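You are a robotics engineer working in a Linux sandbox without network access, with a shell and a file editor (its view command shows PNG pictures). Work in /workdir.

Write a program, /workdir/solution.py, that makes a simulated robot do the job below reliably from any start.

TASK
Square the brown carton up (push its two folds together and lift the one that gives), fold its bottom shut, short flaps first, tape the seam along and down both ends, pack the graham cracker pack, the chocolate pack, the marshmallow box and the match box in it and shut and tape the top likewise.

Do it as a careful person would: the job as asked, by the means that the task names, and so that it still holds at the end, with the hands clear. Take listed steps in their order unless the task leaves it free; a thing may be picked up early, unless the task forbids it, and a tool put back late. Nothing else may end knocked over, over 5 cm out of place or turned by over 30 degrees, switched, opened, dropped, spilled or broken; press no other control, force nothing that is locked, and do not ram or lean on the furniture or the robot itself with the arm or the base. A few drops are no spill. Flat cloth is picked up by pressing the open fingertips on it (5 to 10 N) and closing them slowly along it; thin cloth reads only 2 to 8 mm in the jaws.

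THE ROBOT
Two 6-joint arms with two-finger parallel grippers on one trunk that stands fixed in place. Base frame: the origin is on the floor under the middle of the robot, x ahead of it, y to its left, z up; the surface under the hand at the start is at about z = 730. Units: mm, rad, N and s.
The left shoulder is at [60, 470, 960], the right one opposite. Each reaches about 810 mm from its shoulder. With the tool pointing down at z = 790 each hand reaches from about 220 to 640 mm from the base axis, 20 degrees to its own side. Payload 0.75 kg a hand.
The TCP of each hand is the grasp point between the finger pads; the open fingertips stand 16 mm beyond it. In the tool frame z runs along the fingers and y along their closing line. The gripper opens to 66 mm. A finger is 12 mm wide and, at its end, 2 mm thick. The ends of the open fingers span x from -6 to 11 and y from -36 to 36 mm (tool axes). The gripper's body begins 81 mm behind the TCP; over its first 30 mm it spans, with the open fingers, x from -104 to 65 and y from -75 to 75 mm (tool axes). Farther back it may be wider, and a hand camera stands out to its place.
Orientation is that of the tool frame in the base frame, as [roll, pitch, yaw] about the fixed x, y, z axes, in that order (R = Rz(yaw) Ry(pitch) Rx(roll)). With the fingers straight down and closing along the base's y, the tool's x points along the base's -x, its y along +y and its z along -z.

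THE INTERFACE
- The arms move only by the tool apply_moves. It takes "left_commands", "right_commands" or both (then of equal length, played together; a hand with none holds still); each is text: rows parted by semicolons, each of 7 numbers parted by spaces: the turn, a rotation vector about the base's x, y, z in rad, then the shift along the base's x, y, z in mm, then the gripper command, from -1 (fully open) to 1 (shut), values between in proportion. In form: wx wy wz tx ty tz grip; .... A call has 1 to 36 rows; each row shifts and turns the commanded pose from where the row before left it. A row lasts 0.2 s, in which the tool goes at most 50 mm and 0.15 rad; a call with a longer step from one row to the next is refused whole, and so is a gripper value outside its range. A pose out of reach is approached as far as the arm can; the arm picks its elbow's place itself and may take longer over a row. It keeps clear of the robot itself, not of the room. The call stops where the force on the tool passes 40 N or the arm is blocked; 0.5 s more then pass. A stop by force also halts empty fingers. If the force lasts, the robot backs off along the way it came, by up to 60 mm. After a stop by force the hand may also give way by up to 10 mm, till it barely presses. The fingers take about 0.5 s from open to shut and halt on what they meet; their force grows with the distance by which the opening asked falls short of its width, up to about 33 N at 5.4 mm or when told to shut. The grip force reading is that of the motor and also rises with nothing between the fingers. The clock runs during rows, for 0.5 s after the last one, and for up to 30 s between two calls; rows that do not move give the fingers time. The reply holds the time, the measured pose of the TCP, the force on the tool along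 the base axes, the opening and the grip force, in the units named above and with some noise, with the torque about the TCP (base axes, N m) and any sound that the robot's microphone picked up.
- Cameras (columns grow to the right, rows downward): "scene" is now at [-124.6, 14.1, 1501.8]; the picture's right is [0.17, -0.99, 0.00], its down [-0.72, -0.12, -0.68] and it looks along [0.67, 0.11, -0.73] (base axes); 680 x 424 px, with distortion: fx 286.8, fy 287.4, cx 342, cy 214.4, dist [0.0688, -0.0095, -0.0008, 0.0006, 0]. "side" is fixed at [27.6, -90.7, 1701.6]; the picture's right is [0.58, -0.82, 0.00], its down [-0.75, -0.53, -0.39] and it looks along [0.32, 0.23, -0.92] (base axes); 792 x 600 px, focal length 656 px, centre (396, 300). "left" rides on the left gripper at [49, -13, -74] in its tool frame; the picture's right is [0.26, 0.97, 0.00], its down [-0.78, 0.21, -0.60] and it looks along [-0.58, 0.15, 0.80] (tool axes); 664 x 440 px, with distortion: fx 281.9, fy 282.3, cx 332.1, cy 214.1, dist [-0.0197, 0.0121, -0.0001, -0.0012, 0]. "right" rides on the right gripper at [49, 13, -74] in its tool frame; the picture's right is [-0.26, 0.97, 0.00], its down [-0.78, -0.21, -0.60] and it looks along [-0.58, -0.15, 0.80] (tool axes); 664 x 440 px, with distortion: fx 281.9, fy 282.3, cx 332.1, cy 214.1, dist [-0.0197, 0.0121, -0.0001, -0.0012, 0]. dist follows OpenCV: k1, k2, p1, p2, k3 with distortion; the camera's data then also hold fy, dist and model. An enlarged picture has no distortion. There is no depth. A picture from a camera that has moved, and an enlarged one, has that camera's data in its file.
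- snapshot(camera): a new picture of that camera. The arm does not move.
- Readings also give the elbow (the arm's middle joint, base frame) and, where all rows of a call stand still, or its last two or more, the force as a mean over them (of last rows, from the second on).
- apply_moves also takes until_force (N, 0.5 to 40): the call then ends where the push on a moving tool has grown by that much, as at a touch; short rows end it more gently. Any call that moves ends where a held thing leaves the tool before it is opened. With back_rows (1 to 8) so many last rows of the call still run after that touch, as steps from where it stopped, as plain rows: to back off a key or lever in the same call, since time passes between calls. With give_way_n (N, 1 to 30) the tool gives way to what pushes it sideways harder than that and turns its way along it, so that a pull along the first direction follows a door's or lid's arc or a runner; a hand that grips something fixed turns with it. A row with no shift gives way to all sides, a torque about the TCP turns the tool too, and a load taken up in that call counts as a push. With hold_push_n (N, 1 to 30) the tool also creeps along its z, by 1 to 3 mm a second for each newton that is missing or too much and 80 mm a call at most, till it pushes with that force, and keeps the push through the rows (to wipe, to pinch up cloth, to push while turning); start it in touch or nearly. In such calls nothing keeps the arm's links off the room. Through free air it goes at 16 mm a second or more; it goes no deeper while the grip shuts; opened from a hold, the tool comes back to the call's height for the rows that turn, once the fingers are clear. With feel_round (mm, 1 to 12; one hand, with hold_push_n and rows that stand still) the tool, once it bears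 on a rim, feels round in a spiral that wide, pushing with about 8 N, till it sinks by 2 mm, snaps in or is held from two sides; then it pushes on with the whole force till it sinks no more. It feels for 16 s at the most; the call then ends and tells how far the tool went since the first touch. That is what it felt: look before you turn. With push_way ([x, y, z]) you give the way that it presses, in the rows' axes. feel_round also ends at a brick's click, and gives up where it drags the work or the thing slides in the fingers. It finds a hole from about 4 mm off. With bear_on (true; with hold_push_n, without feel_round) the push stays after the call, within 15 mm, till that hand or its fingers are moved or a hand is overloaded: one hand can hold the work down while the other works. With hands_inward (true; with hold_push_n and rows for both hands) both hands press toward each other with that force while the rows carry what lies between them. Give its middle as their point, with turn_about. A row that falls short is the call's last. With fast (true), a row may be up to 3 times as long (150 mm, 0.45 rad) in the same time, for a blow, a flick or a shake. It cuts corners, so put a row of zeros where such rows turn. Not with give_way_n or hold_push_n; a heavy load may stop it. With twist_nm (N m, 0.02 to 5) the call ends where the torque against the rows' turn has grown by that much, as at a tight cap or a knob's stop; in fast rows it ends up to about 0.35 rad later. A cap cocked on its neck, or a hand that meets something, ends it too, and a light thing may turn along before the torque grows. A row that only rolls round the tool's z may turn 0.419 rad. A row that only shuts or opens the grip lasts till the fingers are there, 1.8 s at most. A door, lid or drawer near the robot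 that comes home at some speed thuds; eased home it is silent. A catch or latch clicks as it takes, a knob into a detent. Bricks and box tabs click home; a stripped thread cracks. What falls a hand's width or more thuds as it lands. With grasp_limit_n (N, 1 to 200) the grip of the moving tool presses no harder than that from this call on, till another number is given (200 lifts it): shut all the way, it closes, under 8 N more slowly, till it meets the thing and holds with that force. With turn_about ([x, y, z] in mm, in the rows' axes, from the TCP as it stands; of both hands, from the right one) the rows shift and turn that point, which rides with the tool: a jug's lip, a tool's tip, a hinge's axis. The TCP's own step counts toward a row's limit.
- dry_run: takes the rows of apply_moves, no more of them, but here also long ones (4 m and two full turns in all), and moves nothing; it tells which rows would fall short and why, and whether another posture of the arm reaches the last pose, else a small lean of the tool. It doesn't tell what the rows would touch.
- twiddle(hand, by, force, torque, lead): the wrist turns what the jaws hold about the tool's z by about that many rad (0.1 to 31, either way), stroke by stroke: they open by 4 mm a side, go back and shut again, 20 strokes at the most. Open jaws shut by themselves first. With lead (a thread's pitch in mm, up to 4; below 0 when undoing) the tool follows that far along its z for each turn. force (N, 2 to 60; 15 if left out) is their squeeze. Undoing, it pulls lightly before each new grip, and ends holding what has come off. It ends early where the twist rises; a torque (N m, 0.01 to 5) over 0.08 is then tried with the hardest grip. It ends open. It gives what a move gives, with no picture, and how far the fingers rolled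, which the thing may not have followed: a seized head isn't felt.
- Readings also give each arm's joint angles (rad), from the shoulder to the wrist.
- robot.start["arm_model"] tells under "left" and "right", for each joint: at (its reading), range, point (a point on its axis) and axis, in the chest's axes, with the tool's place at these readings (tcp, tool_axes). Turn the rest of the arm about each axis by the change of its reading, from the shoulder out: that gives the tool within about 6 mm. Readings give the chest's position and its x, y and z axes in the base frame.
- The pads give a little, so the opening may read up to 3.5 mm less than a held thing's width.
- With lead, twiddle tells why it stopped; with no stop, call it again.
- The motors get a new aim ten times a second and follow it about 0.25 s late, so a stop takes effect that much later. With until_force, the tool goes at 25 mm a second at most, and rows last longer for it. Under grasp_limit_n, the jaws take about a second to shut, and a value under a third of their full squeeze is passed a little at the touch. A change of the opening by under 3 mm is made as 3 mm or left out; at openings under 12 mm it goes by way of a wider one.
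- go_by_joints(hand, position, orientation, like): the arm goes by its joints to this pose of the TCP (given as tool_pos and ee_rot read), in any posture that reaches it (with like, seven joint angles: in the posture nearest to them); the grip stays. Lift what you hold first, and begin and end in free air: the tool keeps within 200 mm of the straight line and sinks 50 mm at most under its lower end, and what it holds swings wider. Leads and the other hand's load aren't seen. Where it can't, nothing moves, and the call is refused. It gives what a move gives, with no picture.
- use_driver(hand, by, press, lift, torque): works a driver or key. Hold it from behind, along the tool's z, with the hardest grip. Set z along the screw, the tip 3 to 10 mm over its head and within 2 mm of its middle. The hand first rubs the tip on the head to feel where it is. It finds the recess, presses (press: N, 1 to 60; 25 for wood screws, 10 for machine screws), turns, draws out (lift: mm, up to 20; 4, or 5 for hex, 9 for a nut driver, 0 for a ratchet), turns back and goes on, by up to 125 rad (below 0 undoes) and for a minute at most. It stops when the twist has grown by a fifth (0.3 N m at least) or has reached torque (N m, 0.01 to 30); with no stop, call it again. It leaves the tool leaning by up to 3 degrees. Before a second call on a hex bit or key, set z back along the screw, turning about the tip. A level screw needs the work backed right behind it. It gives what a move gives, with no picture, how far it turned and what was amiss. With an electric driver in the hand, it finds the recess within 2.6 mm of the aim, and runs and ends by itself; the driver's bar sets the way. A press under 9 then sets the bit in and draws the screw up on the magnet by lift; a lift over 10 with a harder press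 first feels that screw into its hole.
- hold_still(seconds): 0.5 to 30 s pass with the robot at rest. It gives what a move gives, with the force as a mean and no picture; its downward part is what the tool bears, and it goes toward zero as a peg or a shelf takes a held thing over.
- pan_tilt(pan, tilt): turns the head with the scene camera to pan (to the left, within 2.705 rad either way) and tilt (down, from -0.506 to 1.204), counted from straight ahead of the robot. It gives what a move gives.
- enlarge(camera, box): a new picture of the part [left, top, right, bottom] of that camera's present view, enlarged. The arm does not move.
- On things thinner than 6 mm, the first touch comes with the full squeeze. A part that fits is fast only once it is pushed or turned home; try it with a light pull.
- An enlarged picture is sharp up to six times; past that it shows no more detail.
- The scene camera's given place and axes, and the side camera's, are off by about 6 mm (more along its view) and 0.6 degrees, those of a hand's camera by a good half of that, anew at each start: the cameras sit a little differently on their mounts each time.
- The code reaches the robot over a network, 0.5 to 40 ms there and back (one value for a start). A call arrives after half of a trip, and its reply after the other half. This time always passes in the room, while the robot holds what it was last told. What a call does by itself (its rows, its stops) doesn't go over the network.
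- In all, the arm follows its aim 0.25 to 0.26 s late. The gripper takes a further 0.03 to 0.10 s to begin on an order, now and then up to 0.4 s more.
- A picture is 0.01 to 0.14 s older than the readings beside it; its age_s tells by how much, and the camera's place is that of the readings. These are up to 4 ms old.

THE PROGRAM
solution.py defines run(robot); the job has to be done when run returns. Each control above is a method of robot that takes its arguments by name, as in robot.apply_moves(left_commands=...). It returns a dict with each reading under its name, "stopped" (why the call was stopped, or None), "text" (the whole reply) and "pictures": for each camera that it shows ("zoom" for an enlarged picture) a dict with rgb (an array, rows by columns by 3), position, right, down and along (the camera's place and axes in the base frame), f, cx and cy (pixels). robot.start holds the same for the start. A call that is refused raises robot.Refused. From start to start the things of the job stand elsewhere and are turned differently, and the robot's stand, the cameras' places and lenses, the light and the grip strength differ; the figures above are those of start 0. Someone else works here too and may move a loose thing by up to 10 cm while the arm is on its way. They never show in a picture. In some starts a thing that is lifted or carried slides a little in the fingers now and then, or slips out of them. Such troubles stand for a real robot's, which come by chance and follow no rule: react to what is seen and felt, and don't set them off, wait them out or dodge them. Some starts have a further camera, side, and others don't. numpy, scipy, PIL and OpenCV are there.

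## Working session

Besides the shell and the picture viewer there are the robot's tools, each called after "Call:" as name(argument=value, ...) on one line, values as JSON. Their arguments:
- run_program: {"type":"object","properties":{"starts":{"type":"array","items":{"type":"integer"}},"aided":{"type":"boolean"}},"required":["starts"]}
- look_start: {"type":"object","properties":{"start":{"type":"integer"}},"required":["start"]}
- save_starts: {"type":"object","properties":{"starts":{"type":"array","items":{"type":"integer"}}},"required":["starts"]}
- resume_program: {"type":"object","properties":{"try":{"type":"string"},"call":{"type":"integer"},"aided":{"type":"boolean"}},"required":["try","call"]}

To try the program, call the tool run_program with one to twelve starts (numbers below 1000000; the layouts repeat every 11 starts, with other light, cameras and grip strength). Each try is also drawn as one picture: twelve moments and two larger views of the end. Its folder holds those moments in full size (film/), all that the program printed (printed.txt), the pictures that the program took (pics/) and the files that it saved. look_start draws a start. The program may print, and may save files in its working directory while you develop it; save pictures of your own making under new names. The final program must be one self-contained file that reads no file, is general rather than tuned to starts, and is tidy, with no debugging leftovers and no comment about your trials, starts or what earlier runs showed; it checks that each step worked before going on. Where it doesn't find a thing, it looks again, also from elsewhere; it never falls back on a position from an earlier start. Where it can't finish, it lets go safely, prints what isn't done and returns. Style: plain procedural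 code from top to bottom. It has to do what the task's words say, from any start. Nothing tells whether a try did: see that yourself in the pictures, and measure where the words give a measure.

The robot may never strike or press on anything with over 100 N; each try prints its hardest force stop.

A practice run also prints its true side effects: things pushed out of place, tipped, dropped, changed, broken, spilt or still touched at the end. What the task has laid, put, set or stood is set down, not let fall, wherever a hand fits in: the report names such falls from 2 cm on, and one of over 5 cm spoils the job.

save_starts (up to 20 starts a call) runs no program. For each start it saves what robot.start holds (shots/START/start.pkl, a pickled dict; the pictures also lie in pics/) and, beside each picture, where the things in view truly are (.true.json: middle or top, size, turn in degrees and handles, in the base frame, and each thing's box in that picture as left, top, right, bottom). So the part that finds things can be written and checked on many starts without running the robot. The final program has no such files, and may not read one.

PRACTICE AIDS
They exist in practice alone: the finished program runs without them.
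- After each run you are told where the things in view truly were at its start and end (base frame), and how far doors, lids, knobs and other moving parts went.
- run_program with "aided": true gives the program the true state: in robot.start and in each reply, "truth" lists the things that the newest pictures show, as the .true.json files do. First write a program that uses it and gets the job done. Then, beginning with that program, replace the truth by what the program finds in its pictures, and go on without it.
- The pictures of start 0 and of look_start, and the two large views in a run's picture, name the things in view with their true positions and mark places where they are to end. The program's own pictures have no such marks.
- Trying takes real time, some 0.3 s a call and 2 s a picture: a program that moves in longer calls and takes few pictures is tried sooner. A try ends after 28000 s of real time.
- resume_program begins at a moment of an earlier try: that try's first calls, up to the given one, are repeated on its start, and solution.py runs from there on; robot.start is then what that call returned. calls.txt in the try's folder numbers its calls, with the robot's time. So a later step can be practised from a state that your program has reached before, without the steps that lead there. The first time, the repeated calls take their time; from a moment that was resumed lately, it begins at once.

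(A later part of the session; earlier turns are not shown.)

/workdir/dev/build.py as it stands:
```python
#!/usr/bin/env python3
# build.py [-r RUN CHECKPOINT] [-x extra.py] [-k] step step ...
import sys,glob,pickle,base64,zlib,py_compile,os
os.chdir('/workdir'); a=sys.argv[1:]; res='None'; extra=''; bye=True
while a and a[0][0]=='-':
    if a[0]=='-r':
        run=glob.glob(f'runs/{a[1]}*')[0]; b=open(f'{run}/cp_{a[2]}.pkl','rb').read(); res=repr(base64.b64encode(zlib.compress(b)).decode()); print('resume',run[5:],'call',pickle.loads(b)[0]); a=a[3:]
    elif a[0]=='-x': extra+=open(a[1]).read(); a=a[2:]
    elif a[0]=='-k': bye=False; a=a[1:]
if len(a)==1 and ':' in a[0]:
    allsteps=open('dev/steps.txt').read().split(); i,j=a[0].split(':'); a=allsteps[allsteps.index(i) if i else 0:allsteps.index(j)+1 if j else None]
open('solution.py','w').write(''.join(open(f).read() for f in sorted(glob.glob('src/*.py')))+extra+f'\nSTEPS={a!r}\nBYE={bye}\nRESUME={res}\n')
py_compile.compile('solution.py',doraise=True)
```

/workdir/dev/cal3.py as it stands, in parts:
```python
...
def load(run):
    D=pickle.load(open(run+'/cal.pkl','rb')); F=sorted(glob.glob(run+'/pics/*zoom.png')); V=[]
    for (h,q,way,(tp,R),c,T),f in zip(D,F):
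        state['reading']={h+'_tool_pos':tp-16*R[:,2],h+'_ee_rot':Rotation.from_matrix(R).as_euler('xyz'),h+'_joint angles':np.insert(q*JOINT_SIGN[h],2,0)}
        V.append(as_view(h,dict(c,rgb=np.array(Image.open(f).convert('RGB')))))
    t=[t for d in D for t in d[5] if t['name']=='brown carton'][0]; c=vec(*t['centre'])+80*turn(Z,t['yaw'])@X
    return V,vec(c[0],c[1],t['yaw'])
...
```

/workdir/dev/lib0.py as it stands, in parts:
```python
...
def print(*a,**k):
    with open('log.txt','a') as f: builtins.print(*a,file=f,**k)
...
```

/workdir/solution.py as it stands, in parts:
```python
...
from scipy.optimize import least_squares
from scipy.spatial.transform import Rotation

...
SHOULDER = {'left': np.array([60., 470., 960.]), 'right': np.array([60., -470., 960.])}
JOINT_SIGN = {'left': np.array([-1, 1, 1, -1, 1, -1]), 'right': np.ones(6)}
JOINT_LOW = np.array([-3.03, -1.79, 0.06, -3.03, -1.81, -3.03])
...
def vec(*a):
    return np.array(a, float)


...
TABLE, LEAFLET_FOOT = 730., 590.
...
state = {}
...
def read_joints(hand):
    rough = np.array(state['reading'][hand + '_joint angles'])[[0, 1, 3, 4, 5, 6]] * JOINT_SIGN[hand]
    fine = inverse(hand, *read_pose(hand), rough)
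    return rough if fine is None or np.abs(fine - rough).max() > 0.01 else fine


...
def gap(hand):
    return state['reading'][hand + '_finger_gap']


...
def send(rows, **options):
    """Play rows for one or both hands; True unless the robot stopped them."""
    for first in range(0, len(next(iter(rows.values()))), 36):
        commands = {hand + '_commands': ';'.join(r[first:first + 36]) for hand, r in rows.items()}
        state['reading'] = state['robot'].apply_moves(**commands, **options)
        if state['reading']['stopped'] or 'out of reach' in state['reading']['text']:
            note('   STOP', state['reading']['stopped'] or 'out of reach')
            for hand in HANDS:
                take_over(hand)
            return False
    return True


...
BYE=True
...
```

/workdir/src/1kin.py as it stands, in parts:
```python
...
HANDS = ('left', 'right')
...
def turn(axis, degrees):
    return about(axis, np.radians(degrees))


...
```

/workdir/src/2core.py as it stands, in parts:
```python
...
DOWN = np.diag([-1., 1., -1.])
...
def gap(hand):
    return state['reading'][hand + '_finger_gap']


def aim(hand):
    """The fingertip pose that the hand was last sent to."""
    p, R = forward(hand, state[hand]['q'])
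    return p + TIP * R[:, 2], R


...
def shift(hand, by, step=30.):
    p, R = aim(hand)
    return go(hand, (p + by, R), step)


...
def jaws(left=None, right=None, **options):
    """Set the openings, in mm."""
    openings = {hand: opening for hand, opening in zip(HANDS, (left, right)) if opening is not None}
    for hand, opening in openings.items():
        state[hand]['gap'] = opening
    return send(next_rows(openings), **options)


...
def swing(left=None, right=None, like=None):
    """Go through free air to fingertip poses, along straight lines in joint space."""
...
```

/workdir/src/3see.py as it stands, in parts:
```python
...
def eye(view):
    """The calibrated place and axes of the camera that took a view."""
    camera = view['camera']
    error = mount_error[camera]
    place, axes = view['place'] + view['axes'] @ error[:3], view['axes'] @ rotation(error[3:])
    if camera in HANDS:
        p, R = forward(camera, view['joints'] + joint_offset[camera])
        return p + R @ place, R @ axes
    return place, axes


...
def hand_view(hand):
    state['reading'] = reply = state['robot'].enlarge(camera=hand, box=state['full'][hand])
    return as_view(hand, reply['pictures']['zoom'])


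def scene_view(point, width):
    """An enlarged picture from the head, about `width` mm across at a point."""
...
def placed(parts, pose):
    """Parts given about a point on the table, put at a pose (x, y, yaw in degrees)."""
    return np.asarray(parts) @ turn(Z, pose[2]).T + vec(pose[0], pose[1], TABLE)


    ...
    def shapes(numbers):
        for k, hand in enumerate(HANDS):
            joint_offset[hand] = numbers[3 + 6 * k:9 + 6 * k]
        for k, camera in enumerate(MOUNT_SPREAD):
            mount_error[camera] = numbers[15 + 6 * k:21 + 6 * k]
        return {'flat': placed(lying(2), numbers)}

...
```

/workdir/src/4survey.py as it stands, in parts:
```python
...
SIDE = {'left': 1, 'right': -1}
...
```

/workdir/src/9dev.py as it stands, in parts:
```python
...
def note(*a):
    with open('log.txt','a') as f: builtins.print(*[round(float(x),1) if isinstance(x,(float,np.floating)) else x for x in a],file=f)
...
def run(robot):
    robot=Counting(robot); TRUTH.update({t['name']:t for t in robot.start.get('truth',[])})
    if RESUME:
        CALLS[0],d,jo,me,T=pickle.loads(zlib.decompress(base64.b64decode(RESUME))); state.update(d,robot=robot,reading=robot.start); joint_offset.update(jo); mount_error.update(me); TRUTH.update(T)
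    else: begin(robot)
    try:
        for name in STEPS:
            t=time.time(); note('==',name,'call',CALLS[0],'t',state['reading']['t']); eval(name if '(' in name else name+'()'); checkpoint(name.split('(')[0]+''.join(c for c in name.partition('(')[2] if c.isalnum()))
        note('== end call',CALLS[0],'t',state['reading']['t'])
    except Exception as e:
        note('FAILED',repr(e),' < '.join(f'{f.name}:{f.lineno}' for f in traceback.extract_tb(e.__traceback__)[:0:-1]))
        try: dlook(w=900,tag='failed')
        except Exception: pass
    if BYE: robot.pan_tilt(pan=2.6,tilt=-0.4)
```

Call:
run_program(starts=[0,9], aided=true)

```text
start 0: the program ran to its end; ended at 17 s after 12 calls; force stops 0; side effects: none; picture: runs/082_start0/film.png
truly, at the start (base frame, mm): brown carton middle [384.0, -29.0, 732.0], turned -94.0 degrees; graham cracker pack middle [295.0, 337.0, 750.0], turned -72.0 degrees; brown carton inside top [340.0, -26.0, 813.0], turned -94.0 degrees; chocolate pack middle [383.0, 172.0, 743.0], turned -79.0 degrees; marshmallow box middle [476.0, 308.0, 751.0], turned -150.0 degrees; match box middle [539.0, 140.0, 743.0], turned 140.0 degrees; brown carton back wall middle [373.0, -188.0, 741.0], turned to 178.0 degrees (shut 90.0, open 0.0); brown carton back top flap middle [464.0, -195.0, 741.0], turned to 0.0 degrees (shut 90.0, open 0.0); brown carton left wall middle [386.0, 6.0, 738.0], turned to 2.0 degrees (shut 90.0, open 0.0); brown carton front top flap middle [475.0, -35.0, 732.0], turned to 0.0 degrees (shut 90.0, open 0.0); brown carton left top flap middle [474.0, 0.0, 738.0], turned to 0.0 degrees (shut 90.0, open 0.0); brown carton back bottom flap middle [282.0, -182.0, 741.0],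 turned to 0.0 degrees (shut 90.0, open 0.0); brown carton front bottom flap middle [293.0, -23.0, 732.0], turned to 0.0 degrees (shut 90.0, open 0.0); brown carton left bottom flap middle [299.0, 12.0, 738.0], turned to 0.0 degrees (shut 90.0, open 0.0); leaflet middle [728.0, -8.0, 863.0], turned -90.0 degrees; red tape gun middle [476.0, -451.0, 759.0], turned 14.0 degrees
truly, at the end (base frame, mm): brown carton middle [384.0, -29.0, 732.0], turned -94.0 degrees; graham cracker pack middle [295.0, 337.0, 750.0], turned -72.0 degrees; brown carton inside top [340.0, -26.0, 813.0], turned -94.0 degrees; chocolate pack middle [383.0, 172.0, 743.0], turned -79.0 degrees; marshmallow box middle [476.0, 308.0, 751.0], turned -150.0 degrees; match box middle [539.0, 140.0, 743.0], turned 140.0 degrees; brown carton left top flap middle [474.0, 0.0, 738.0], turned to 0.0 degrees (shut 90.0, open 0.0); brown carton left wall middle [386.0, 6.0, 738.0], turned to 2.0 degrees (shut 90.0, open 0.0); brown carton front top flap middle [475.0, -35.0, 732.0], turned to 0.0 degrees (shut 90.0, open 0.0); brown carton left bottom flap middle [299.0, 12.0, 738.0], turned to 0.0 degrees (shut 90.0, open 0.0); brown carton front bottom flap middle [293.0, -23.0, 732.0], turned to 0.0 degrees (shut 90.0, open 0.0); leaflet middle [728.0, -8.0, 863.0], turned -90.0 degrees; brown carton back top flap middle [464.0, -195.0, 741.0], turned to 0.0 degrees (shut 90.0, open 0.0); brown carton back wall middle [373.0, -188.0, 741.0], turned to 178.0 degrees (shut 90.0, open 0.0); brown carton back bottom flap middle [282.0, -182.0, 741.0], turned to 0.0 degrees (shut 90.0, open 0.0); brown carton right top flap middle [458.0, -229.0, 735.0], turned to -0.0 degrees (shut 90.0, open 0.0)
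truly, parts that move: brown carton back wall turns from 90 (shut) to 0 (open) degrees: 178 at the start, 178 to 178 on the way, 178 at the end; brown carton back top flap turns from 90 (shut) to 0 (open) degrees: 0 at the start, 0 to 0 on the way, 0 at the end; brown carton left wall turns from 90 (shut) to 0 (open) degrees: 2 at the start, 2 to 2 on the way, 2 at the end; brown carton front top flap turns from 90 (shut) to 0 (open) degrees: 0 at the start, 0 to 0 on the way, 0 at the end; brown carton left top flap turns from 90 (shut) to 0 (open) degrees: 0 at the start, 0 to 0 on the way, 0 at the end; brown carton back bottom flap turns from 90 (shut) to 0 (open) degrees: 0 at the start, 0 to 0 on the way, 0 at the end; brown carton front bottom flap turns from 90 (shut) to 0 (open) degrees: 0 at the start, 0 to 0 on the way, 0 at the end; brown carton left bottom flap turns from 90 (shut) to 0 (open) degrees: 0 at the start, 0 to 0 on the way, 0 at the end

start 9: the program ran to its end; ended at 18 s after 12 calls; force stops 0; side effects: none; picture: runs/082_start9/film.png
truly, at the start (base frame, mm): brown carton middle [338.0, 14.0, 732.0], turned -93.0 degrees; graham cracker pack middle [296.0, 313.0, 750.0], turned 79.0 degrees; brown carton inside top [294.0, 17.0, 813.0], turned -93.0 degrees; chocolate pack middle [377.0, 244.0, 743.0], turned -89.0 degrees; marshmallow box middle [545.0, 270.0, 751.0], turned -63.0 degrees; match box middle [540.0, 73.0, 743.0], turned 76.0 degrees; brown carton left bottom flap middle [253.0, 54.0, 738.0], turned to 0.0 degrees (shut 90.0, open 0.0); brown carton front bottom flap middle [247.0, 19.0, 732.0], turned to 0.0 degrees (shut 90.0, open 0.0); brown carton left wall middle [340.0, 49.0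, 738.0], turned to 2.0 degrees (shut 90.0, open 0.0); brown carton back wall middle [329.0, -146.0, 741.0], turned to 178.0 degrees (shut 90.0, open 0.0); brown carton back bottom flap middle [238.0, -140.0, 741.0], turned to 0.0 degrees (shut 90.0, open 0.0); brown carton left top flap middle [428.0, 44.0, 738.0], turned to 0.0 degrees (shut 90.0, open 0.0); brown carton front top flap middle [430.0, 9.0, 732.0], turned to 0.0 degrees (shut 90.0, open 0.0); brown carton back top flap middle [420.0, -151.0, 741.0], turned to 0.0 degrees (shut 90.0, open 0.0)
truly, at the end (base frame, mm): brown carton middle [338.0, 14.0, 732.0], turned -93.0 degrees; graham cracker pack middle [296.0, 313.0, 750.0], turned 79.0 degrees; brown carton inside top [294.0, 17.0, 813.0], turned -93.0 degrees; chocolate pack middle [377.0, 244.0, 743.0], turned -89.0 degrees; marshmallow box middle [545.0, 270.0, 751.0], turned -63.0 degrees; match box middle [540.0, 73.0, 743.0], turned 76.0 degrees; brown carton left wall middle [340.0, 49.0, 738.0], turned to 2.0 degrees (shut 90.0, open 0.0); brown carton left bottom flap middle [253.0, 54.0, 738.0], turned to 0.0 degrees (shut 90.0, open 0.0); brown carton front bottom flap middle [247.0, 19.0, 732.0], turned to 0.0 degrees (shut 90.0, open 0.0); brown carton left top flap middle [428.0, 44.0, 738.0], turned to 0.0 degrees (shut 90.0, open 0.0); brown carton front top flap middle [430.0, 9.0, 732.0], turned to 0.0 degrees (shut 90.0, open 0.0); brown carton back wall middle [329.0, -146.0, 741.0], turned to 178.0 degrees (shut 90.0, open 0.0); brown carton back bottom flap middle [238.0, -140.0, 741.0], turned to 0.0 degrees (shut 90.0, open 0.0); brown carton back top flap middle [420.0, -151.0, 741.0], turned to 0.0 degrees (shut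 90.0, open 0.0); brown carton right wall middle [327.0, -181.0, 735.0], turned to 2.0 degrees (shut 90.0, open 0.0); brown carton right bottom flap middle [240.0, -175.0, 735.0], turned to -0.0 degrees (shut 90.0, open 0.0)
truly, parts that move: brown carton left bottom flap turns from 90 (shut) to 0 (open) degrees: 0 at the start, 0 to 0 on the way, 0 at the end; brown carton front bottom flap turns from 90 (shut) to 0 (open) degrees: 0 at the start, 0 to 0 on the way, 0 at the end; brown carton left wall turns from 90 (shut) to 0 (open) degrees: 2 at the start, 2 to 2 on the way, 2 at the end; brown carton back wall turns from 90 (shut) to 0 (open) degrees: 178 at the start, 178 to 178 on the way, 178 at the end; brown carton back bottom flap turns from 90 (shut) to 0 (open) degrees: 0 at the start, 0 to 0 on the way, 0 at the end; brown carton left top flap turns from 90 (shut) to 0 (open) degrees: 0 at the start, 0 to 0 on the way, 0 at the end; brown carton front top flap turns from 90 (shut) to 0 (open) degrees: 0 at the start, 0 to 0 on the way, 0 at the end; brown carton back top flap turns from 90 (shut) to 0 (open) degrees: 0 at the start, 0 to 0 on the way, 0 at the end
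```

```bash
cd /workdir; for r in $(ls -d runs/* | sort | tail -2); do echo $r; cut -c1-220 $r/log.txt; done
```

```text
runs/082_start0
== survey call 2 t 1.5
FAILED KeyError('left_tool_pos') read_pose:128 < as_view:378 < hand_view:402 < survey:579 < <module>:1
   T failed C[384, -29, 732] yaw-94 tilt0 lw=2
runs/082_start9
== survey call 2 t 1.6
FAILED KeyError('left_tool_pos') read_pose:128 < as_view:378 < hand_view:402 < survey:579 < <module>:1
   T failed C[338, 14, 732] yaw-93 tilt0 lw=2
```

```bash
cd /workdir; sed -i "s/    state\['reading'\] = reply = state\['robot'\].enlarge/    reply = state['robot'].enlarge/" src/3see.py
cat > dev/mock.py <<'E'
import sys,pickle,json,glob,os,numpy as np,traceback
os.makedirs('/tmp/mock',exist_ok=True); os.chdir('/tmp/mock')
def one(st):
    if os.path.exists('log.txt'): os.remove('log.txt')
    G={}; exec(compile(open('/workdir/solution.py').read(),'solution.py','exec'),G)
    start=pickle.load(open(f'/workdir/shots/{st}/start.pkl','rb')); T={}
    for f in glob.glob(f'/workdir/shots/{st}/pics/*.true.json'):
        for t in json.load(open(f))['things']: T[t['name']]=t
    GUN={2:(470,-415,5),4:(535,-439,-3),5:(438,-366,33),7:(480,-440,5),8:(414,-388,-8),9:(420,-400,10),10:(474,-416,10)}
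    if 'red tape gun' not in T: g=GUN[st]; T['red tape gun']=dict(name='red tape gun',centre=[g[0],g[1],759],yaw=g[2],tilt=0)
    start['truth']=list(T.values())
    class Rb:
        class Refused(Exception): pass
        def __init__(s): s.start=start; s.r=dict(start); s.r['stopped']=None; s.r['text']=''; s.n=0
        def put(s,h):
            q=G['state'][h]['q']-G['joint_offset'][h]; p,R=G['forward'](h,q)
            s.r[h+'_tool_pos']=list(p); s.r[h+'_ee_rot']=list(G['Rotation'].from_matrix(R).as_euler('xyz'))
            s.r[h+'_joint angles']=list(np.insert(q*G['JOINT_SIGN'][h],2,0)); s.r[h+'_finger_gap']=G['state'][h]['gap']
        def apply_moves(s,**k):
            s.n+=1
            for h in('left','right'):
                if h+'_commands' in k:
                    A=np.array([[float(x) for x in r.split()] for r in k[h+'_commands'].split(';')])
                    if np.linalg.norm(A[:,3:6],axis=1).max()>50 or np.linalg.norm(A[:,:3],axis=1).max()>.15: print('ROW TOO LONG')
                s.put(h)
            s.r['t']=round(s.r['t']+.5+.2*len(A),1); return dict(s.r)
        def enlarge(s,camera,box):
            assert box[2]>box[0] and box[3]>box[1] and min(box)>=0,box
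            return {'pictures':{'zoom':start['pictures'][camera]},'truth':start['truth']}
        def snapshot(s,camera): return {'pictures':{camera:start['pictures'][camera]},'truth':start['truth']}
        def __getattr__(s,n): return lambda **k: dict(s.r,pictures=None)
    rb=Rb()
    if G['RESUME']:
        _,d,jo,_,_=pickle.loads(G['zlib'].decompress(G['base64'].b64decode(G['RESUME']))); G['state'].update(d); G['joint_offset'].update(jo); rb.put('left'); rb.put('right'); start.update(rb.r)
    G['T']=T; exec(open('/workdir/dev/stubs.py').read(),G)
    G['run'](rb); L=open('log.txt').read()
    print(st,[l for l in L.split('\n') if l.startswith('FAILED')] or 'ok',rb.n,'moves',rb.r['t'],'s')
    if 'v' in sys.argv: print(L)
for a in sys.argv[1:]:
    if a=='all': [one(s) for s in range(11)]
    elif a!='v': one(int(a))
E
cat > dev/stubs.py <<'E'
def fit_outlines(rims,shapes,guess,spread,gates=None):
    shapes(np.asarray(guess,float)); return np.asarray(guess,float),np.asarray(spread,float)*.02,200*len(rims)
def calibrate(views,flat): return np.r_[flat,np.zeros(30)],np.zeros(33),200*len(views)
def rim(*a,**k): return np.zeros((100,2)),np.zeros((100,2))
def find_flat():
    t=T['brown carton']; return state.get('flat',np.r_[placed(-115*X,(*t['centre'][:2],t['yaw']))[:2],t['yaw']]),scene_view(vec(400,-60,TABLE),900)
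E
dev/build.py -x dev/x1.py survey touches; python3 -W ignore dev/mock.py 0 9 3
```

```text
0 ok 104 moves 208.0 s
9 ok 127 moves 233.9 s
3 ok 113 moves 216.7 s
```

```bash
cd /workdir; python3 - <<'E'
p='/workdir/src/9dev.py'; s=open(p).read()
s=s.replace("    if BYE: robot.pan_tilt(pan=2.6,tilt=-0.4)\n","""    if BYE:
        try:
            state.pop('bulk',0)
            for h in HANDS:
                if gap(h)>3: jaws(**{h:66})
                if aim(h)[0][2]<950:
                    try: shift(h,100*Z)
                    except Trouble: pass
                swing(**{h:(vec(60,SIDE[h]*850,1150),DOWN@turn(Z,-SIDE[h]*90))})
        except Exception as e: note('bye',repr(e))
        robot.pan_tilt(pan=2.6,tilt=-0.4)
""")
open(p,'w').write(s)
E
dev/build.py -x dev/x1.py survey touches; python3 -W ignore dev/mock.py 0 v | tail -3
```

```text
right 45 [ 6.  4.  2.  0. -2. -4. -6. -8.]
== end call 137 t 208.0
```

Call:
run_program(starts=[0,9], aided=true)

```text
start 0: the program ran to its end; ended at 246 s after 156 calls; force stops 1, the hardest at 57 N; side effects: none; picture: runs/083_start0/film.png
truly, at the start (base frame, mm): brown carton middle [384.0, -29.0, 732.0], turned -94.0 degrees; graham cracker pack middle [295.0, 337.0, 750.0], turned -72.0 degrees; brown carton inside top [340.0, -26.0, 813.0], turned -94.0 degrees; chocolate pack middle [383.0, 172.0, 743.0], turned -79.0 degrees; marshmallow box middle [476.0, 308.0, 751.0], turned -150.0 degrees; match box middle [539.0, 140.0, 743.0], turned 140.0 degrees; brown carton back wall middle [373.0, -188.0, 741.0], turned to 178.0 degrees (shut 90.0, open 0.0); brown carton back top flap middle [464.0, -195.0, 741.0], turned to 0.0 degrees (shut 90.0, open 0.0); brown carton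 left wall middle [386.0, 6.0, 738.0], turned to 2.0 degrees (shut 90.0, open 0.0); brown carton front top flap middle [475.0, -35.0, 732.0], turned to 0.0 degrees (shut 90.0, open 0.0); brown carton left top flap middle [474.0, 0.0, 738.0], turned to 0.0 degrees (shut 90.0, open 0.0); brown carton back bottom flap middle [282.0, -182.0, 741.0], turned to 0.0 degrees (shut 90.0, open 0.0); brown carton front bottom flap middle [293.0, -23.0, 732.0], turned to 0.0 degrees (shut 90.0, open 0.0); brown carton left bottom flap middle [299.0, 12.0, 738.0], turned to 0.0 degrees (shut 90.0, open 0.0); leaflet middle [728.0, -8.0, 863.0], turned -90.0 degrees; red tape gun middle [476.0, -451.0, 759.0], turned 14.0 degrees
truly, at the end (base frame, mm): brown carton middle [388.0, -24.0, 732.0], turned -92.0 degrees; graham cracker pack middle [295.0, 337.0, 750.0], turned -72.0 degrees; brown carton inside top [343.0, -22.0, 814.0], turned -92.0 degrees; chocolate pack middle [383.0, 172.0, 743.0], turned -79.0 degrees; marshmallow box middle [476.0, 308.0, 751.0], turned -150.0 degrees; match box middle [539.0, 140.0, 743.0], turned 140.0 degrees
truly, parts that move: brown carton back wall turns from 90 (shut) to 0 (open) degrees: 178 at the start, 178 to 178 on the way, 178 at the end; brown carton back top flap turns from 90 (shut) to 0 (open) degrees: 0 at the start, 0 to 0 on the way, 0 at the end; brown carton left wall turns from 90 (shut) to 0 (open) degrees: 2 at the start, 2 to 2 on the way, 2 at the end; brown carton front top flap turns from 90 (shut) to 0 (open) degrees: 0 at the start, 0 to 0 on the way, -0 at the end; brown carton left top flap turns from 90 (shut) to 0 (open) degrees: 0 at the start, 0 to 0 on the way, 0 at the end; brown carton back bottom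 flap turns from 90 (shut) to 0 (open) degrees: 0 at the start, 0 to 0 on the way, 0 at the end; brown carton front bottom flap turns from 90 (shut) to 0 (open) degrees: 0 at the start, 0 to 0 on the way, -0 at the end; brown carton left bottom flap turns from 90 (shut) to 0 (open) degrees: 0 at the start, 0 to 0 on the way, 0 at the end

start 9: the program ran to its end; ended at 280 s after 186 calls; force stops 1, the hardest at 52 N; side effects: none; picture: runs/083_start9/film.png
truly, at the start (base frame, mm): brown carton middle [338.0, 14.0, 732.0], turned -93.0 degrees; graham cracker pack middle [296.0, 313.0, 750.0], turned 79.0 degrees; brown carton inside top [294.0, 17.0, 813.0], turned -93.0 degrees; chocolate pack middle [377.0, 244.0, 743.0], turned -89.0 degrees; marshmallow box middle [545.0, 270.0, 751.0], turned -63.0 degrees; match box middle [540.0, 73.0, 743.0], turned 76.0 degrees; brown carton left bottom flap middle [253.0, 54.0, 738.0], turned to 0.0 degrees (shut 90.0, open 0.0); brown carton front bottom flap middle [247.0, 19.0, 732.0], turned to 0.0 degrees (shut 90.0, open 0.0); brown carton left wall middle [340.0, 49.0, 738.0], turned to 2.0 degrees (shut 90.0, open 0.0); brown carton back wall middle [329.0, -146.0, 741.0], turned to 178.0 degrees (shut 90.0, open 0.0); brown carton back bottom flap middle [238.0, -140.0, 741.0], turned to 0.0 degrees (shut 90.0, open 0.0); brown carton left top flap middle [428.0, 44.0, 738.0], turned to 0.0 degrees (shut 90.0, open 0.0); brown carton front top flap middle [430.0, 9.0, 732.0], turned to 0.0 degrees (shut 90.0, open 0.0); brown carton back top flap middle [420.0, -151.0, 741.0], turned to 0.0 degrees (shut 90.0, open 0.0)
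truly, at the end (base frame, mm): brown carton middle [345.0, 10.0, 732.0], turned -93.0 degrees; graham cracker pack middle [296.0, 313.0, 750.0], turned 79.0 degrees; brown carton inside top [301.0, 12.0, 814.0], turned -93.0 degrees; chocolate pack middle [377.0, 244.0, 743.0], turned -89.0 degrees; marshmallow box middle [545.0, 270.0, 751.0], turned -63.0 degrees; match box middle [540.0, 73.0, 743.0], turned 76.0 degrees
truly, parts that move: brown carton left bottom flap turns from 90 (shut) to 0 (open) degrees: 0 at the start, 0 to 0.1 on the way, 0.1 at the end; brown carton front bottom flap turns from 90 (shut) to 0 (open) degrees: 0 at the start, 0 to 0 on the way, 0 at the end; brown carton left wall turns from 90 (shut) to 0 (open) degrees: 2 at the start, 2 to 2 on the way, 2 at the end; brown carton back wall turns from 90 (shut) to 0 (open) degrees: 178 at the start, 178 to 178 on the way, 178 at the end; brown carton back bottom flap turns from 90 (shut) to 0 (open) degrees: 0 at the start, 0 to 0 on the way, 0 at the end; brown carton left top flap turns from 90 (shut) to 0 (open) degrees: 0 at the start, 0 to 0 on the way, 0 at the end; brown carton front top flap turns from 90 (shut) to 0 (open) degrees: 0 at the start, 0 to 0 on the way, -0 at the end; brown carton back top flap turns from 90 (shut) to 0 (open) degrees: 0 at the start, 0 to 0 on the way, 0 at the end
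```

```bash
cd /workdir; for r in $(ls -d runs/* | sort | tail -2); do echo $r; cut -c1-220 $r/log.txt; done
```

```text
runs/083_start0
== survey call 2 t 1.5
calibrated 21 2270 flat [395.9  90.4 -94. ] offsets [-0.3  0.7 -0.3  3.   0.5 -2.7  0.7  0.4 -0.6  0.3 -1.4  0.9] scene [-2.2 -0.1 -3.5] [ 0.  -0.5  0.2]
== touches call 55 t 110.1
flat [394.9  90.3 -93.6] true [392.   85.7 730. ] ([384.0, -29.0, 732.0], -94.0, 0)
left 25 [ 5.5  4.3  2.2 -0.5 -0.5 -0.6 -0.6 -0.5]
left 45 [6.7 3.9 1.9 0.7 0.6 1.  0.5 0.8]
right 0 [ 5.7  2.8  1.2 -0.4 -2.6 -2.7 -2.8 -2.7]
right 25 [ 7.1  4.7  2.5  1.  -0.6 -0.9 -1.1 -1.2]
right 25 [ 4.4  1.5  0.8 -1.3 -1.1 -1.3 -1.4 -1.5]
right 45 [ 5.3  3.8  2.4  0.3 -0.1 -0.2 -0.2 -0.3]
== end call 151 t 233.7
   STOP stopped in row 15 (right hand): the force on the tool passed its limit at 57 N (the readings are from after the stop); the commanded pose is now the measured one
runs/083_start9
== survey call 2 t 1.6
calibrated 21 1781 flat [347.1 129.3 -93.3] offsets [ 0.6  0.1 -0.1 -0.1  1.1 -0.1 -0.1  0.1  0.1 -0.7 -0.  -2.4] scene [ 1.1  0.8 -2.5] [-0.2  0.2 -0.1]
== touches call 55 t 110.7
flat [346.6 129.4 -93.2] true [344.  128.8 730. ] ([338.0, 14.0, 732.0], -93.0, 0)
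left 0 [6.5 4.2 2.4 2.4 2.4 2.4 2.4 2.6]
left 25 [9.3 8.  5.6 4.3 4.2 4.2 4.  4.2]
left 25 [4.7 4.3 4.  4.  4.2 4.  4.  4. ]
left 45 [5.7 4.9 5.  5.  4.8 4.8 4.9 4.7]
right 0 [ 6.7  4.7  2.6  0.8 -1.2 -2.4 -2.5 -2.5]
right 25 [ 6.2  4.   2.2  0.5 -0.5 -0.9 -1.  -1.3]
right 25 [ 7.1  4.   2.   0.  -1.5 -1.6 -1.7 -1.4]
right 45 [ 5.2  5.2  3.6  1.3 -0.5 -0.7 -0.6 -0.8]
== end call 181 t 267.5
   STOP stopped in row 18 (right hand): the force on the tool passed its limit at 52 N (the readings are from after the stop); the commanded pose is now the measured one
```

```bash
cd /workdir && ls && ls src dev && wc -l src/* && cat src/1kin.py src/2core.py
```

```text
__pycache__
dev
pics
runs
shots
solution.py
src
start0
dev:
build.py
cal1.py
cal2.py
cal3.py
cal4.py
col.py
core.py
dbg.py
e1.py
e10.py
e11.py
e12.py
e13.py
e14.py
e15.py
e16.py
e17.py
e18.py
e19.py
e2.py
e20.py
e21.py
e22.py
e23.py
e24.py
e25.py
e26.py
e27.py
e28.py
e29.py
e3.py
e30.py
e31.py
e32.py
e33.py
e34.py
e35.py
e36.py
e37.py
e4.py
e5.py
e6.py
e7.py
e8.py
e9.py
fit1.py
fit2.py
flip.py
fold.py
geo.py
gn.py
gn2.py
kin.py
last.sh
lay.py
lib0.py
mk.sh
mock.py
mont.py
scan1.py
scan2.py
sq.py
sq2.py
stubs.py
tp.py
two.py
up.py
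x1.py

src:
1kin.py
2core.py
3see.py
4survey.py
9dev.py
   99 src/1kin.py
  254 src/2core.py
  169 src/3see.py
   66 src/4survey.py
   60 src/9dev.py
  648 total
import cv2
import numpy as np
from scipy.optimize import least_squares
from scipy.spatial.transform import Rotation

HANDS = ('left', 'right')
X, Y, Z = np.eye(3)
SHOULDER = {'left': np.array([60., 470., 960.]), 'right': np.array([60., -470., 960.])}
JOINT_SIGN = {'left': np.array([-1, 1, 1, -1, 1, -1]), 'right': np.ones(6)}
JOINT_LOW = np.array([-3.03, -1.79, 0.06, -3.03, -1.81, -3.03])
JOINT_HIGH = np.array([3.03, 1.20, 3.08, 3.03, 2.17, 3.03])
UPPER_ARM, ELBOW_LEAN, FOREARM, WRIST = 305.85, 0.196, 300., 199.7
TIP = 16.
DECK_FRONT, DECK_TOP = 190., 836.
HAND_HULL = np.array([[0, 34, 16], [0, -34, 16], [0, 75, -90], [0, -75, -90], [-104, 0, -100], [65, 0, -85],
                      [0, 35, -200], [0, -35, -200], [35, 0, -200], [-35, 0, -200]], float)
HAND_POINTS = np.array([a + (b - a) * t for a in HAND_HULL for b in HAND_HULL for t in (0, 0.25, 0.5)])
TOOL_IN_WRIST = np.array([[0., 0., 1.], [0., 1., 0.], [-1., 0., 0.]])

joint_offset = {hand: np.zeros(6) for hand in HANDS}


def vec(*a):
    return np.array(a, float)


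def unit(v):
    return np.asarray(v, float) / np.linalg.norm(v)


def about(axis, angle):
    """Rotation by an angle in rad about a unit axis."""
    x, y, z = axis
    k = np.array([[0, -z, y], [z, 0, -x], [-y, x, 0]])
    return np.eye(3) + np.sin(angle) * k + (1 - np.cos(angle)) * k @ k


def turn(axis, degrees):
    return about(axis, np.radians(degrees))


def rotvec(R):
    return Rotation.from_matrix(R).as_rotvec()


def rotation(v):
    return cv2.Rodrigues(np.asarray(v, float))[0]


def wrap(a):
    return (a + np.pi) % (2 * np.pi) - np.pi


def forward(hand, q):
    upper = about(Z, q[0]) @ about(Y, q[1] + ELBOW_LEAN)
    fore = about(Z, q[0]) @ about(Y, q[1] + q[2] - np.pi / 2)
    R = fore @ about(X, q[3]) @ about(Y, q[4]) @ about(X, q[5]) @ TOOL_IN_WRIST
    return SHOULDER[hand] + UPPER_ARM * upper[:, 2] + FOREARM * fore[:, 0] + WRIST * R[:, 2], R


def inverse(hand, p, R, like):
    """Joint angles for a pose, in the posture nearest to `like`; None where there are none."""
    w = p - WRIST * R[:, 2] - SHOULDER[hand]
    d = np.linalg.norm(w)
    hull = p + HAND_HULL @ R.T
    if not 120 < d < UPPER_ARM + FOREARM - 3 or np.any((hull[:, 0] < DECK_FRONT) & (hull[:, 2] < DECK_TOP)):
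        return None
    heading = np.arctan2(w[1], w[0])
    lean = np.arctan2(np.hypot(w[0], w[1]), w[2])
    at_shoulder = np.arccos((UPPER_ARM ** 2 + d * d - FOREARM ** 2) / (2 * UPPER_ARM * d))
    at_elbow = np.arccos((UPPER_ARM ** 2 + FOREARM ** 2 - d * d) / (2 * UPPER_ARM * FOREARM))
    q1 = lean - at_shoulder - ELBOW_LEAN
    q2 = np.pi - at_elbow + ELBOW_LEAN
    M = (about(Z, heading) @ about(Y, q1 + q2 - np.pi / 2)).T @ R @ TOOL_IN_WRIST.T
    q4 = np.arccos(np.clip(M[0, 0], -1, 1))
    q3, q5 = np.arctan2(M[1, 0], -M[2, 0]), np.arctan2(M[0, 1], M[0, 2])
    q = vec(heading, q1, q2, q3, q4, q5)
    if like is not None:
        wrists = [like[3:] + wrap(wrist - like[3:]) for wrist in (q[3:], vec(q3 + np.pi, -q4, q5 + np.pi))]
        q[3:] = min(wrists, key=lambda wrist: np.abs(wrist - like[3:]).sum())
    motors = q - joint_offset[hand]
    return q if np.all(motors > JOINT_LOW) and np.all(motors < JOINT_HIGH) else None


def follow(hand, tips, R, q):
    """The next posture on a path; where the wrist is nearly straight, the tool may lean a little off."""
    wanted = R
    for _ in range(4):
        reached = inverse(hand, tips - TIP * R[:, 2], R, q)
        if reached is None or abs(reached[3] - q[3]) < 0.3:
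            break
        roll = q[3] + np.clip(reached[3] - q[3], -0.2, 0.2)
        fore = about(Z, reached[0]) @ about(Y, reached[1] + reached[2] - np.pi / 2) @ about(X, roll)
        bend = np.arctan2(-fore[:, 2] @ wanted[:, 2], fore[:, 0] @ wanted[:, 2])
        rest = (fore @ about(Y, bend)).T @ wanted @ TOOL_IN_WRIST.T
        R = fore @ about(Y, bend) @ about(X, np.arctan2(rest[2, 1], rest[1, 1])) @ TOOL_IN_WRIST
    if reached is None or np.abs(reached - q).max() > 0.5 or R[:, 2] @ wanted[:, 2] < 0.99:
        return None
    return reached


# ---------------------------------------------------------------- moving the arms

TABLE, LEAFLET_FOOT = 730., 590.
DOWN = np.diag([-1., 1., -1.])
state = {}


class Trouble(Exception):
    """A step cannot be done."""


def frame(z, y):
    """Tool orientation with the fingers along z, closing as nearly along y as can be."""
    z = unit(z)
    y = unit(y - z * (y @ z))
    return np.column_stack([np.cross(y, z), y, z])


def leaning(toward, degrees):
    """Finger direction: down, with the tips ahead in a level direction."""
    return -Z * np.cos(np.radians(degrees)) + toward * np.sin(np.radians(degrees))


def read_pose(hand):
    """The TCP's pose as the motors tell it."""
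    reading = state['reading']
    return np.array(reading[hand + '_tool_pos']), Rotation.from_euler('xyz', reading[hand + '_ee_rot']).as_matrix()


def read_joints(hand):
    rough = np.array(state['reading'][hand + '_joint angles'])[[0, 1, 3, 4, 5, 6]] * JOINT_SIGN[hand]
    fine = inverse(hand, *read_pose(hand), rough)
    return rough if fine is None or np.abs(fine - rough).max() > 0.01 else fine


def joints(hand):
    return read_joints(hand) + joint_offset[hand]


def tip_pose(hand):
    """Where the fingertips' end is, and the tool's orientation."""
    p, R = forward(hand, joints(hand))
    return p + TIP * R[:, 2], R


def tip(hand):
    return tip_pose(hand)[0]


def force(hand):
    return np.array(state['reading'][hand + '_contact_force'])


def gap(hand):
    return state['reading'][hand + '_finger_gap']


def aim(hand):
    """The fingertip pose that the hand was last sent to."""
    p, R = forward(hand, state[hand]['q'])
    return p + TIP * R[:, 2], R


def with_play(hand):
    """The joint command that brings a joint to its aim against friction and sag."""
    arm = state[hand]
    q = arm['q']
    p, R = forward(hand, q)
    elbow = UPPER_ARM * np.sin(q[1] + ELBOW_LEAN) / 100
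    load = np.linalg.norm((p - 100 * R[:, 2] - SHOULDER[hand])[:2]) / 100
    up = vec(3.5, 11.5 - 4.9 * elbow - 0.4 * load, -1.5, 4, 10, 4) / 1000
    down = vec(-3, -9.5 - 6.5 * elbow - 4 * load, -19, -4, 0, -4) / 1000
    command = q - joint_offset[hand] + arm['trim'] + (up + down) / 2 + arm['way'] * (up - down) / 2
    return np.clip(command, JOINT_LOW, JOINT_HIGH)


def next_rows(hands):
    """The rows that take the hands' commanded poses to their joint commands."""
    steps = {}
    for hand in hands:
        arm = state[hand]
        p, R = forward(hand, with_play(hand))
        steps[hand] = np.r_[rotvec(R @ arm['sent'][1].T), p - arm['sent'][0]]
        arm['sent'] = p, R
    count = 1 + int(max(max(np.linalg.norm(s[:3]) / 0.148, np.linalg.norm(s[3:]) / 49) for s in steps.values()))
    return {hand: [' '.join('%.5f' % v for v in np.r_[s / count, np.clip(1 - state[hand]['gap'] / 33, -1, 1)])] * count
            for hand, s in steps.items()}


def take_over(hand):
    """Give the hand a known commanded pose, where it has come to rest."""
    p, R = read_pose(hand)
    p = p + 3 * Z
    try:
        state['reading'] = state['robot'].go_by_joints(hand=hand, position=list(p),
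                                                       orientation=list(state['reading'][hand + '_ee_rot']))
    except state['robot'].Refused:
        pass
    state[hand].update(q=joints(hand), way=np.zeros(6), trim=np.zeros(6), sent=(p, R))


def send(rows, **options):
    """Play rows for one or both hands; True unless the robot stopped them."""
    for first in range(0, len(next(iter(rows.values()))), 36):
        commands = {hand + '_commands': ';'.join(r[first:first + 36]) for hand, r in rows.items()}
        state['reading'] = state['robot'].apply_moves(**commands, **options)
        if state['reading']['stopped'] or 'out of reach' in state['reading']['text']:
            note('   STOP', state['reading']['stopped'] or 'out of reach')
            for hand in HANDS:
                take_over(hand)
            return False
    return True


def plan(paths, step, start=None):
    """Joint angles, row by row, along straight lines through fingertip poses; None if out of reach."""
    q = {hand: state[hand]['q'] if start is None else start[hand] for hand in paths}
    planned = {hand: [] for hand in paths}
    for k in range(max(len(path) for path in paths.values())):
        legs, count = {}, 1
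        for hand, path in paths.items():
            p, R = forward(hand, q[hand])
            p = p + TIP * R[:, 2]
            goal, attitude = path[min(k, len(path) - 1)]
            legs[hand] = p, R, goal - p, rotvec(attitude @ R.T)
            count = max(count, np.linalg.norm(goal - p) / step, np.linalg.norm(legs[hand][3]) * 330 / step)
        count = int(np.ceil(count - 1e-3))
        for hand, (p, R, shift, spin) in legs.items():
            for part in np.arange(1, count + 1) / count:
                attitude = rotation(spin * part) @ R
                reached = follow(hand, p + shift * part, attitude, q[hand])
                if reached is None:
                    return None
                q[hand] = reached
                planned[hand].append(reached)
    return planned


def play(planned, **options):
    rows = {hand: [] for hand in planned}
    for postures in zip(*planned.values()):
        for hand, q in zip(planned, postures):
            arm = state[hand]
            change = q - arm['q']
            arm['way'] = np.clip(arm['way'] + change / 0.001, -1, 1)
            arm['trim'] = arm['trim'] * np.exp(-np.abs(change).max() / 0.5)
            arm['q'] = q
        for hand, more in next_rows(planned).items():
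            rows[hand] += more
    return send(rows, **options)


def move(left=None, right=None, step=30., **options):
    """Move one or both hands through fingertip poses (position, orientation), in step with each other."""
    paths = {hand: path if isinstance(path, list) else [path]
             for hand, path in zip(HANDS, (left, right)) if path is not None}
    planned = plan(paths, step)
    if planned is None:
        raise Trouble('a pose is out of reach')
    return play(planned, **options)


def go(hand, path, step=30., **options):
    return move(**{hand: path}, step=step, **options)


def shift(hand, by, step=30.):
    p, R = aim(hand)
    return go(hand, (p + by, R), step)


def settle(*hands, within=1.0):
    """Trim the joint commands of free hands till the tips read where they were sent."""
    for _ in range(5):
        astray = [hand for hand in hands if np.linalg.norm(tip(hand) - aim(hand)[0]) > within]
        for hand in astray:
            arm = state[hand]
            error = np.clip(arm['q'] - joints(hand), -0.03, 0.03)
            off = np.abs(error) > vec(1, 1, 1.3, 3, 2.5, 8) * within / 1000
            onward = error * arm['way'] > 0
            arm['trim'] = arm['trim'] + off * error * np.where(onward, 0.9, 0.4)
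            arm['way'] = np.where(off, np.sign(error), arm['way'])
        if not astray or not send(next_rows(astray)):
            return


def jaws(left=None, right=None, **options):
    """Set the openings, in mm."""
    openings = {hand: opening for hand, opening in zip(HANDS, (left, right)) if opening is not None}
    for hand, opening in openings.items():
        state[hand]['gap'] = opening
    return send(next_rows(openings), **options)


def posture(hand, pose, like=None):
    """Joint angles for a fingertip pose, with the wrist bent its usual way; None if out of reach."""
    p, R = pose
    return inverse(hand, p - TIP * R[:, 2], R, like)


def blend(start, goal):
    """Postures, row by row, along a straight line in joint space."""
    count = 1 + int(np.abs((goal - start) * vec(15, 15, 12, 8, 8, 8)).max())
    return list(np.linspace(start, goal, count + 1)[1:])


def swing(left=None, right=None, like=None):
    """Go through free air to fingertip poses, along straight lines in joint space."""
    goals = {hand: posture(hand, pose, like) for hand, pose in zip(HANDS, (left, right)) if pose is not None}
    if any(q is None for q in goals.values()):
        raise Trouble('a pose is out of reach')
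    count = 1 + int(max(np.abs((q - state[hand]['q']) * vec(15, 15, 12, 8, 8, 8)).max() for hand, q in goals.items()))
    return play({hand: list(np.linspace(state[hand]['q'], q, count + 1)[1:]) for hand, q in goals.items()})


def begin(robot):
    state.update(robot=robot, reading=robot.start, full={hand: [0, 0, *robot.start['pictures'][hand]['rgb'].shape[1::-1]] for hand in HANDS})
    for hand in HANDS:
        state[hand] = {'gap': 66. if gap(hand) > 63 else max(gap(hand) - 8, 0)}
        take_over(hand)


def clear(hand, postures):
    """Whether the hand stays off the carton, and well above the table, in all these postures."""
    for q in postures:
        p, R = forward(hand, q)
        hull = p + HAND_POINTS @ R.T
        if np.any(hull[:, 2] < TABLE + 68) or np.any((hull[:, 0] < DECK_FRONT) & (hull[:, 2] < DECK_TOP)):
            return False
        if np.any((hull[:, 0] > LEAFLET_FOOT + 0.7 * (hull[:, 2] - TABLE)) & (np.abs(hull[:, 1] + 90) < 300)):
            return False
        if 'bulk' in state:
            middle, seam, size = state['bulk']
            local = (hull - middle) @ np.column_stack([seam, np.cross(Z, seam), Z])
            if np.any(np.all(np.abs(local) < size + 12, axis=1)):
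                return False
    return True


def travel(hand, pose, like=None):
    """Go to a fingertip pose, over the carton and the things on the table."""
    start, goal = state[hand]['q'], posture(hand, pose, like)
    if goal is None:
        raise Trouble('a pose is out of reach')
    for first, last in sorted(((a, b) for a in range(0, 300, 40) for b in range(0, 300, 40)), key=sum):
        rise = plan({hand: [(aim(hand)[0] + first * Z, aim(hand)[1])]}, 30.)
        sink = plan({hand: [(pose[0] + last * Z, pose[1])]}, 30., {hand: goal})
        if rise and sink:
            across = blend(rise[hand][-1], sink[hand][-1])
            if clear(hand, across):
                return play({hand: (rise[hand] if first else []) + across + (sink[hand][-2::-1] + [goal] if last else [])})
    raise Trouble('the %s hand finds no free way' % hand)
```

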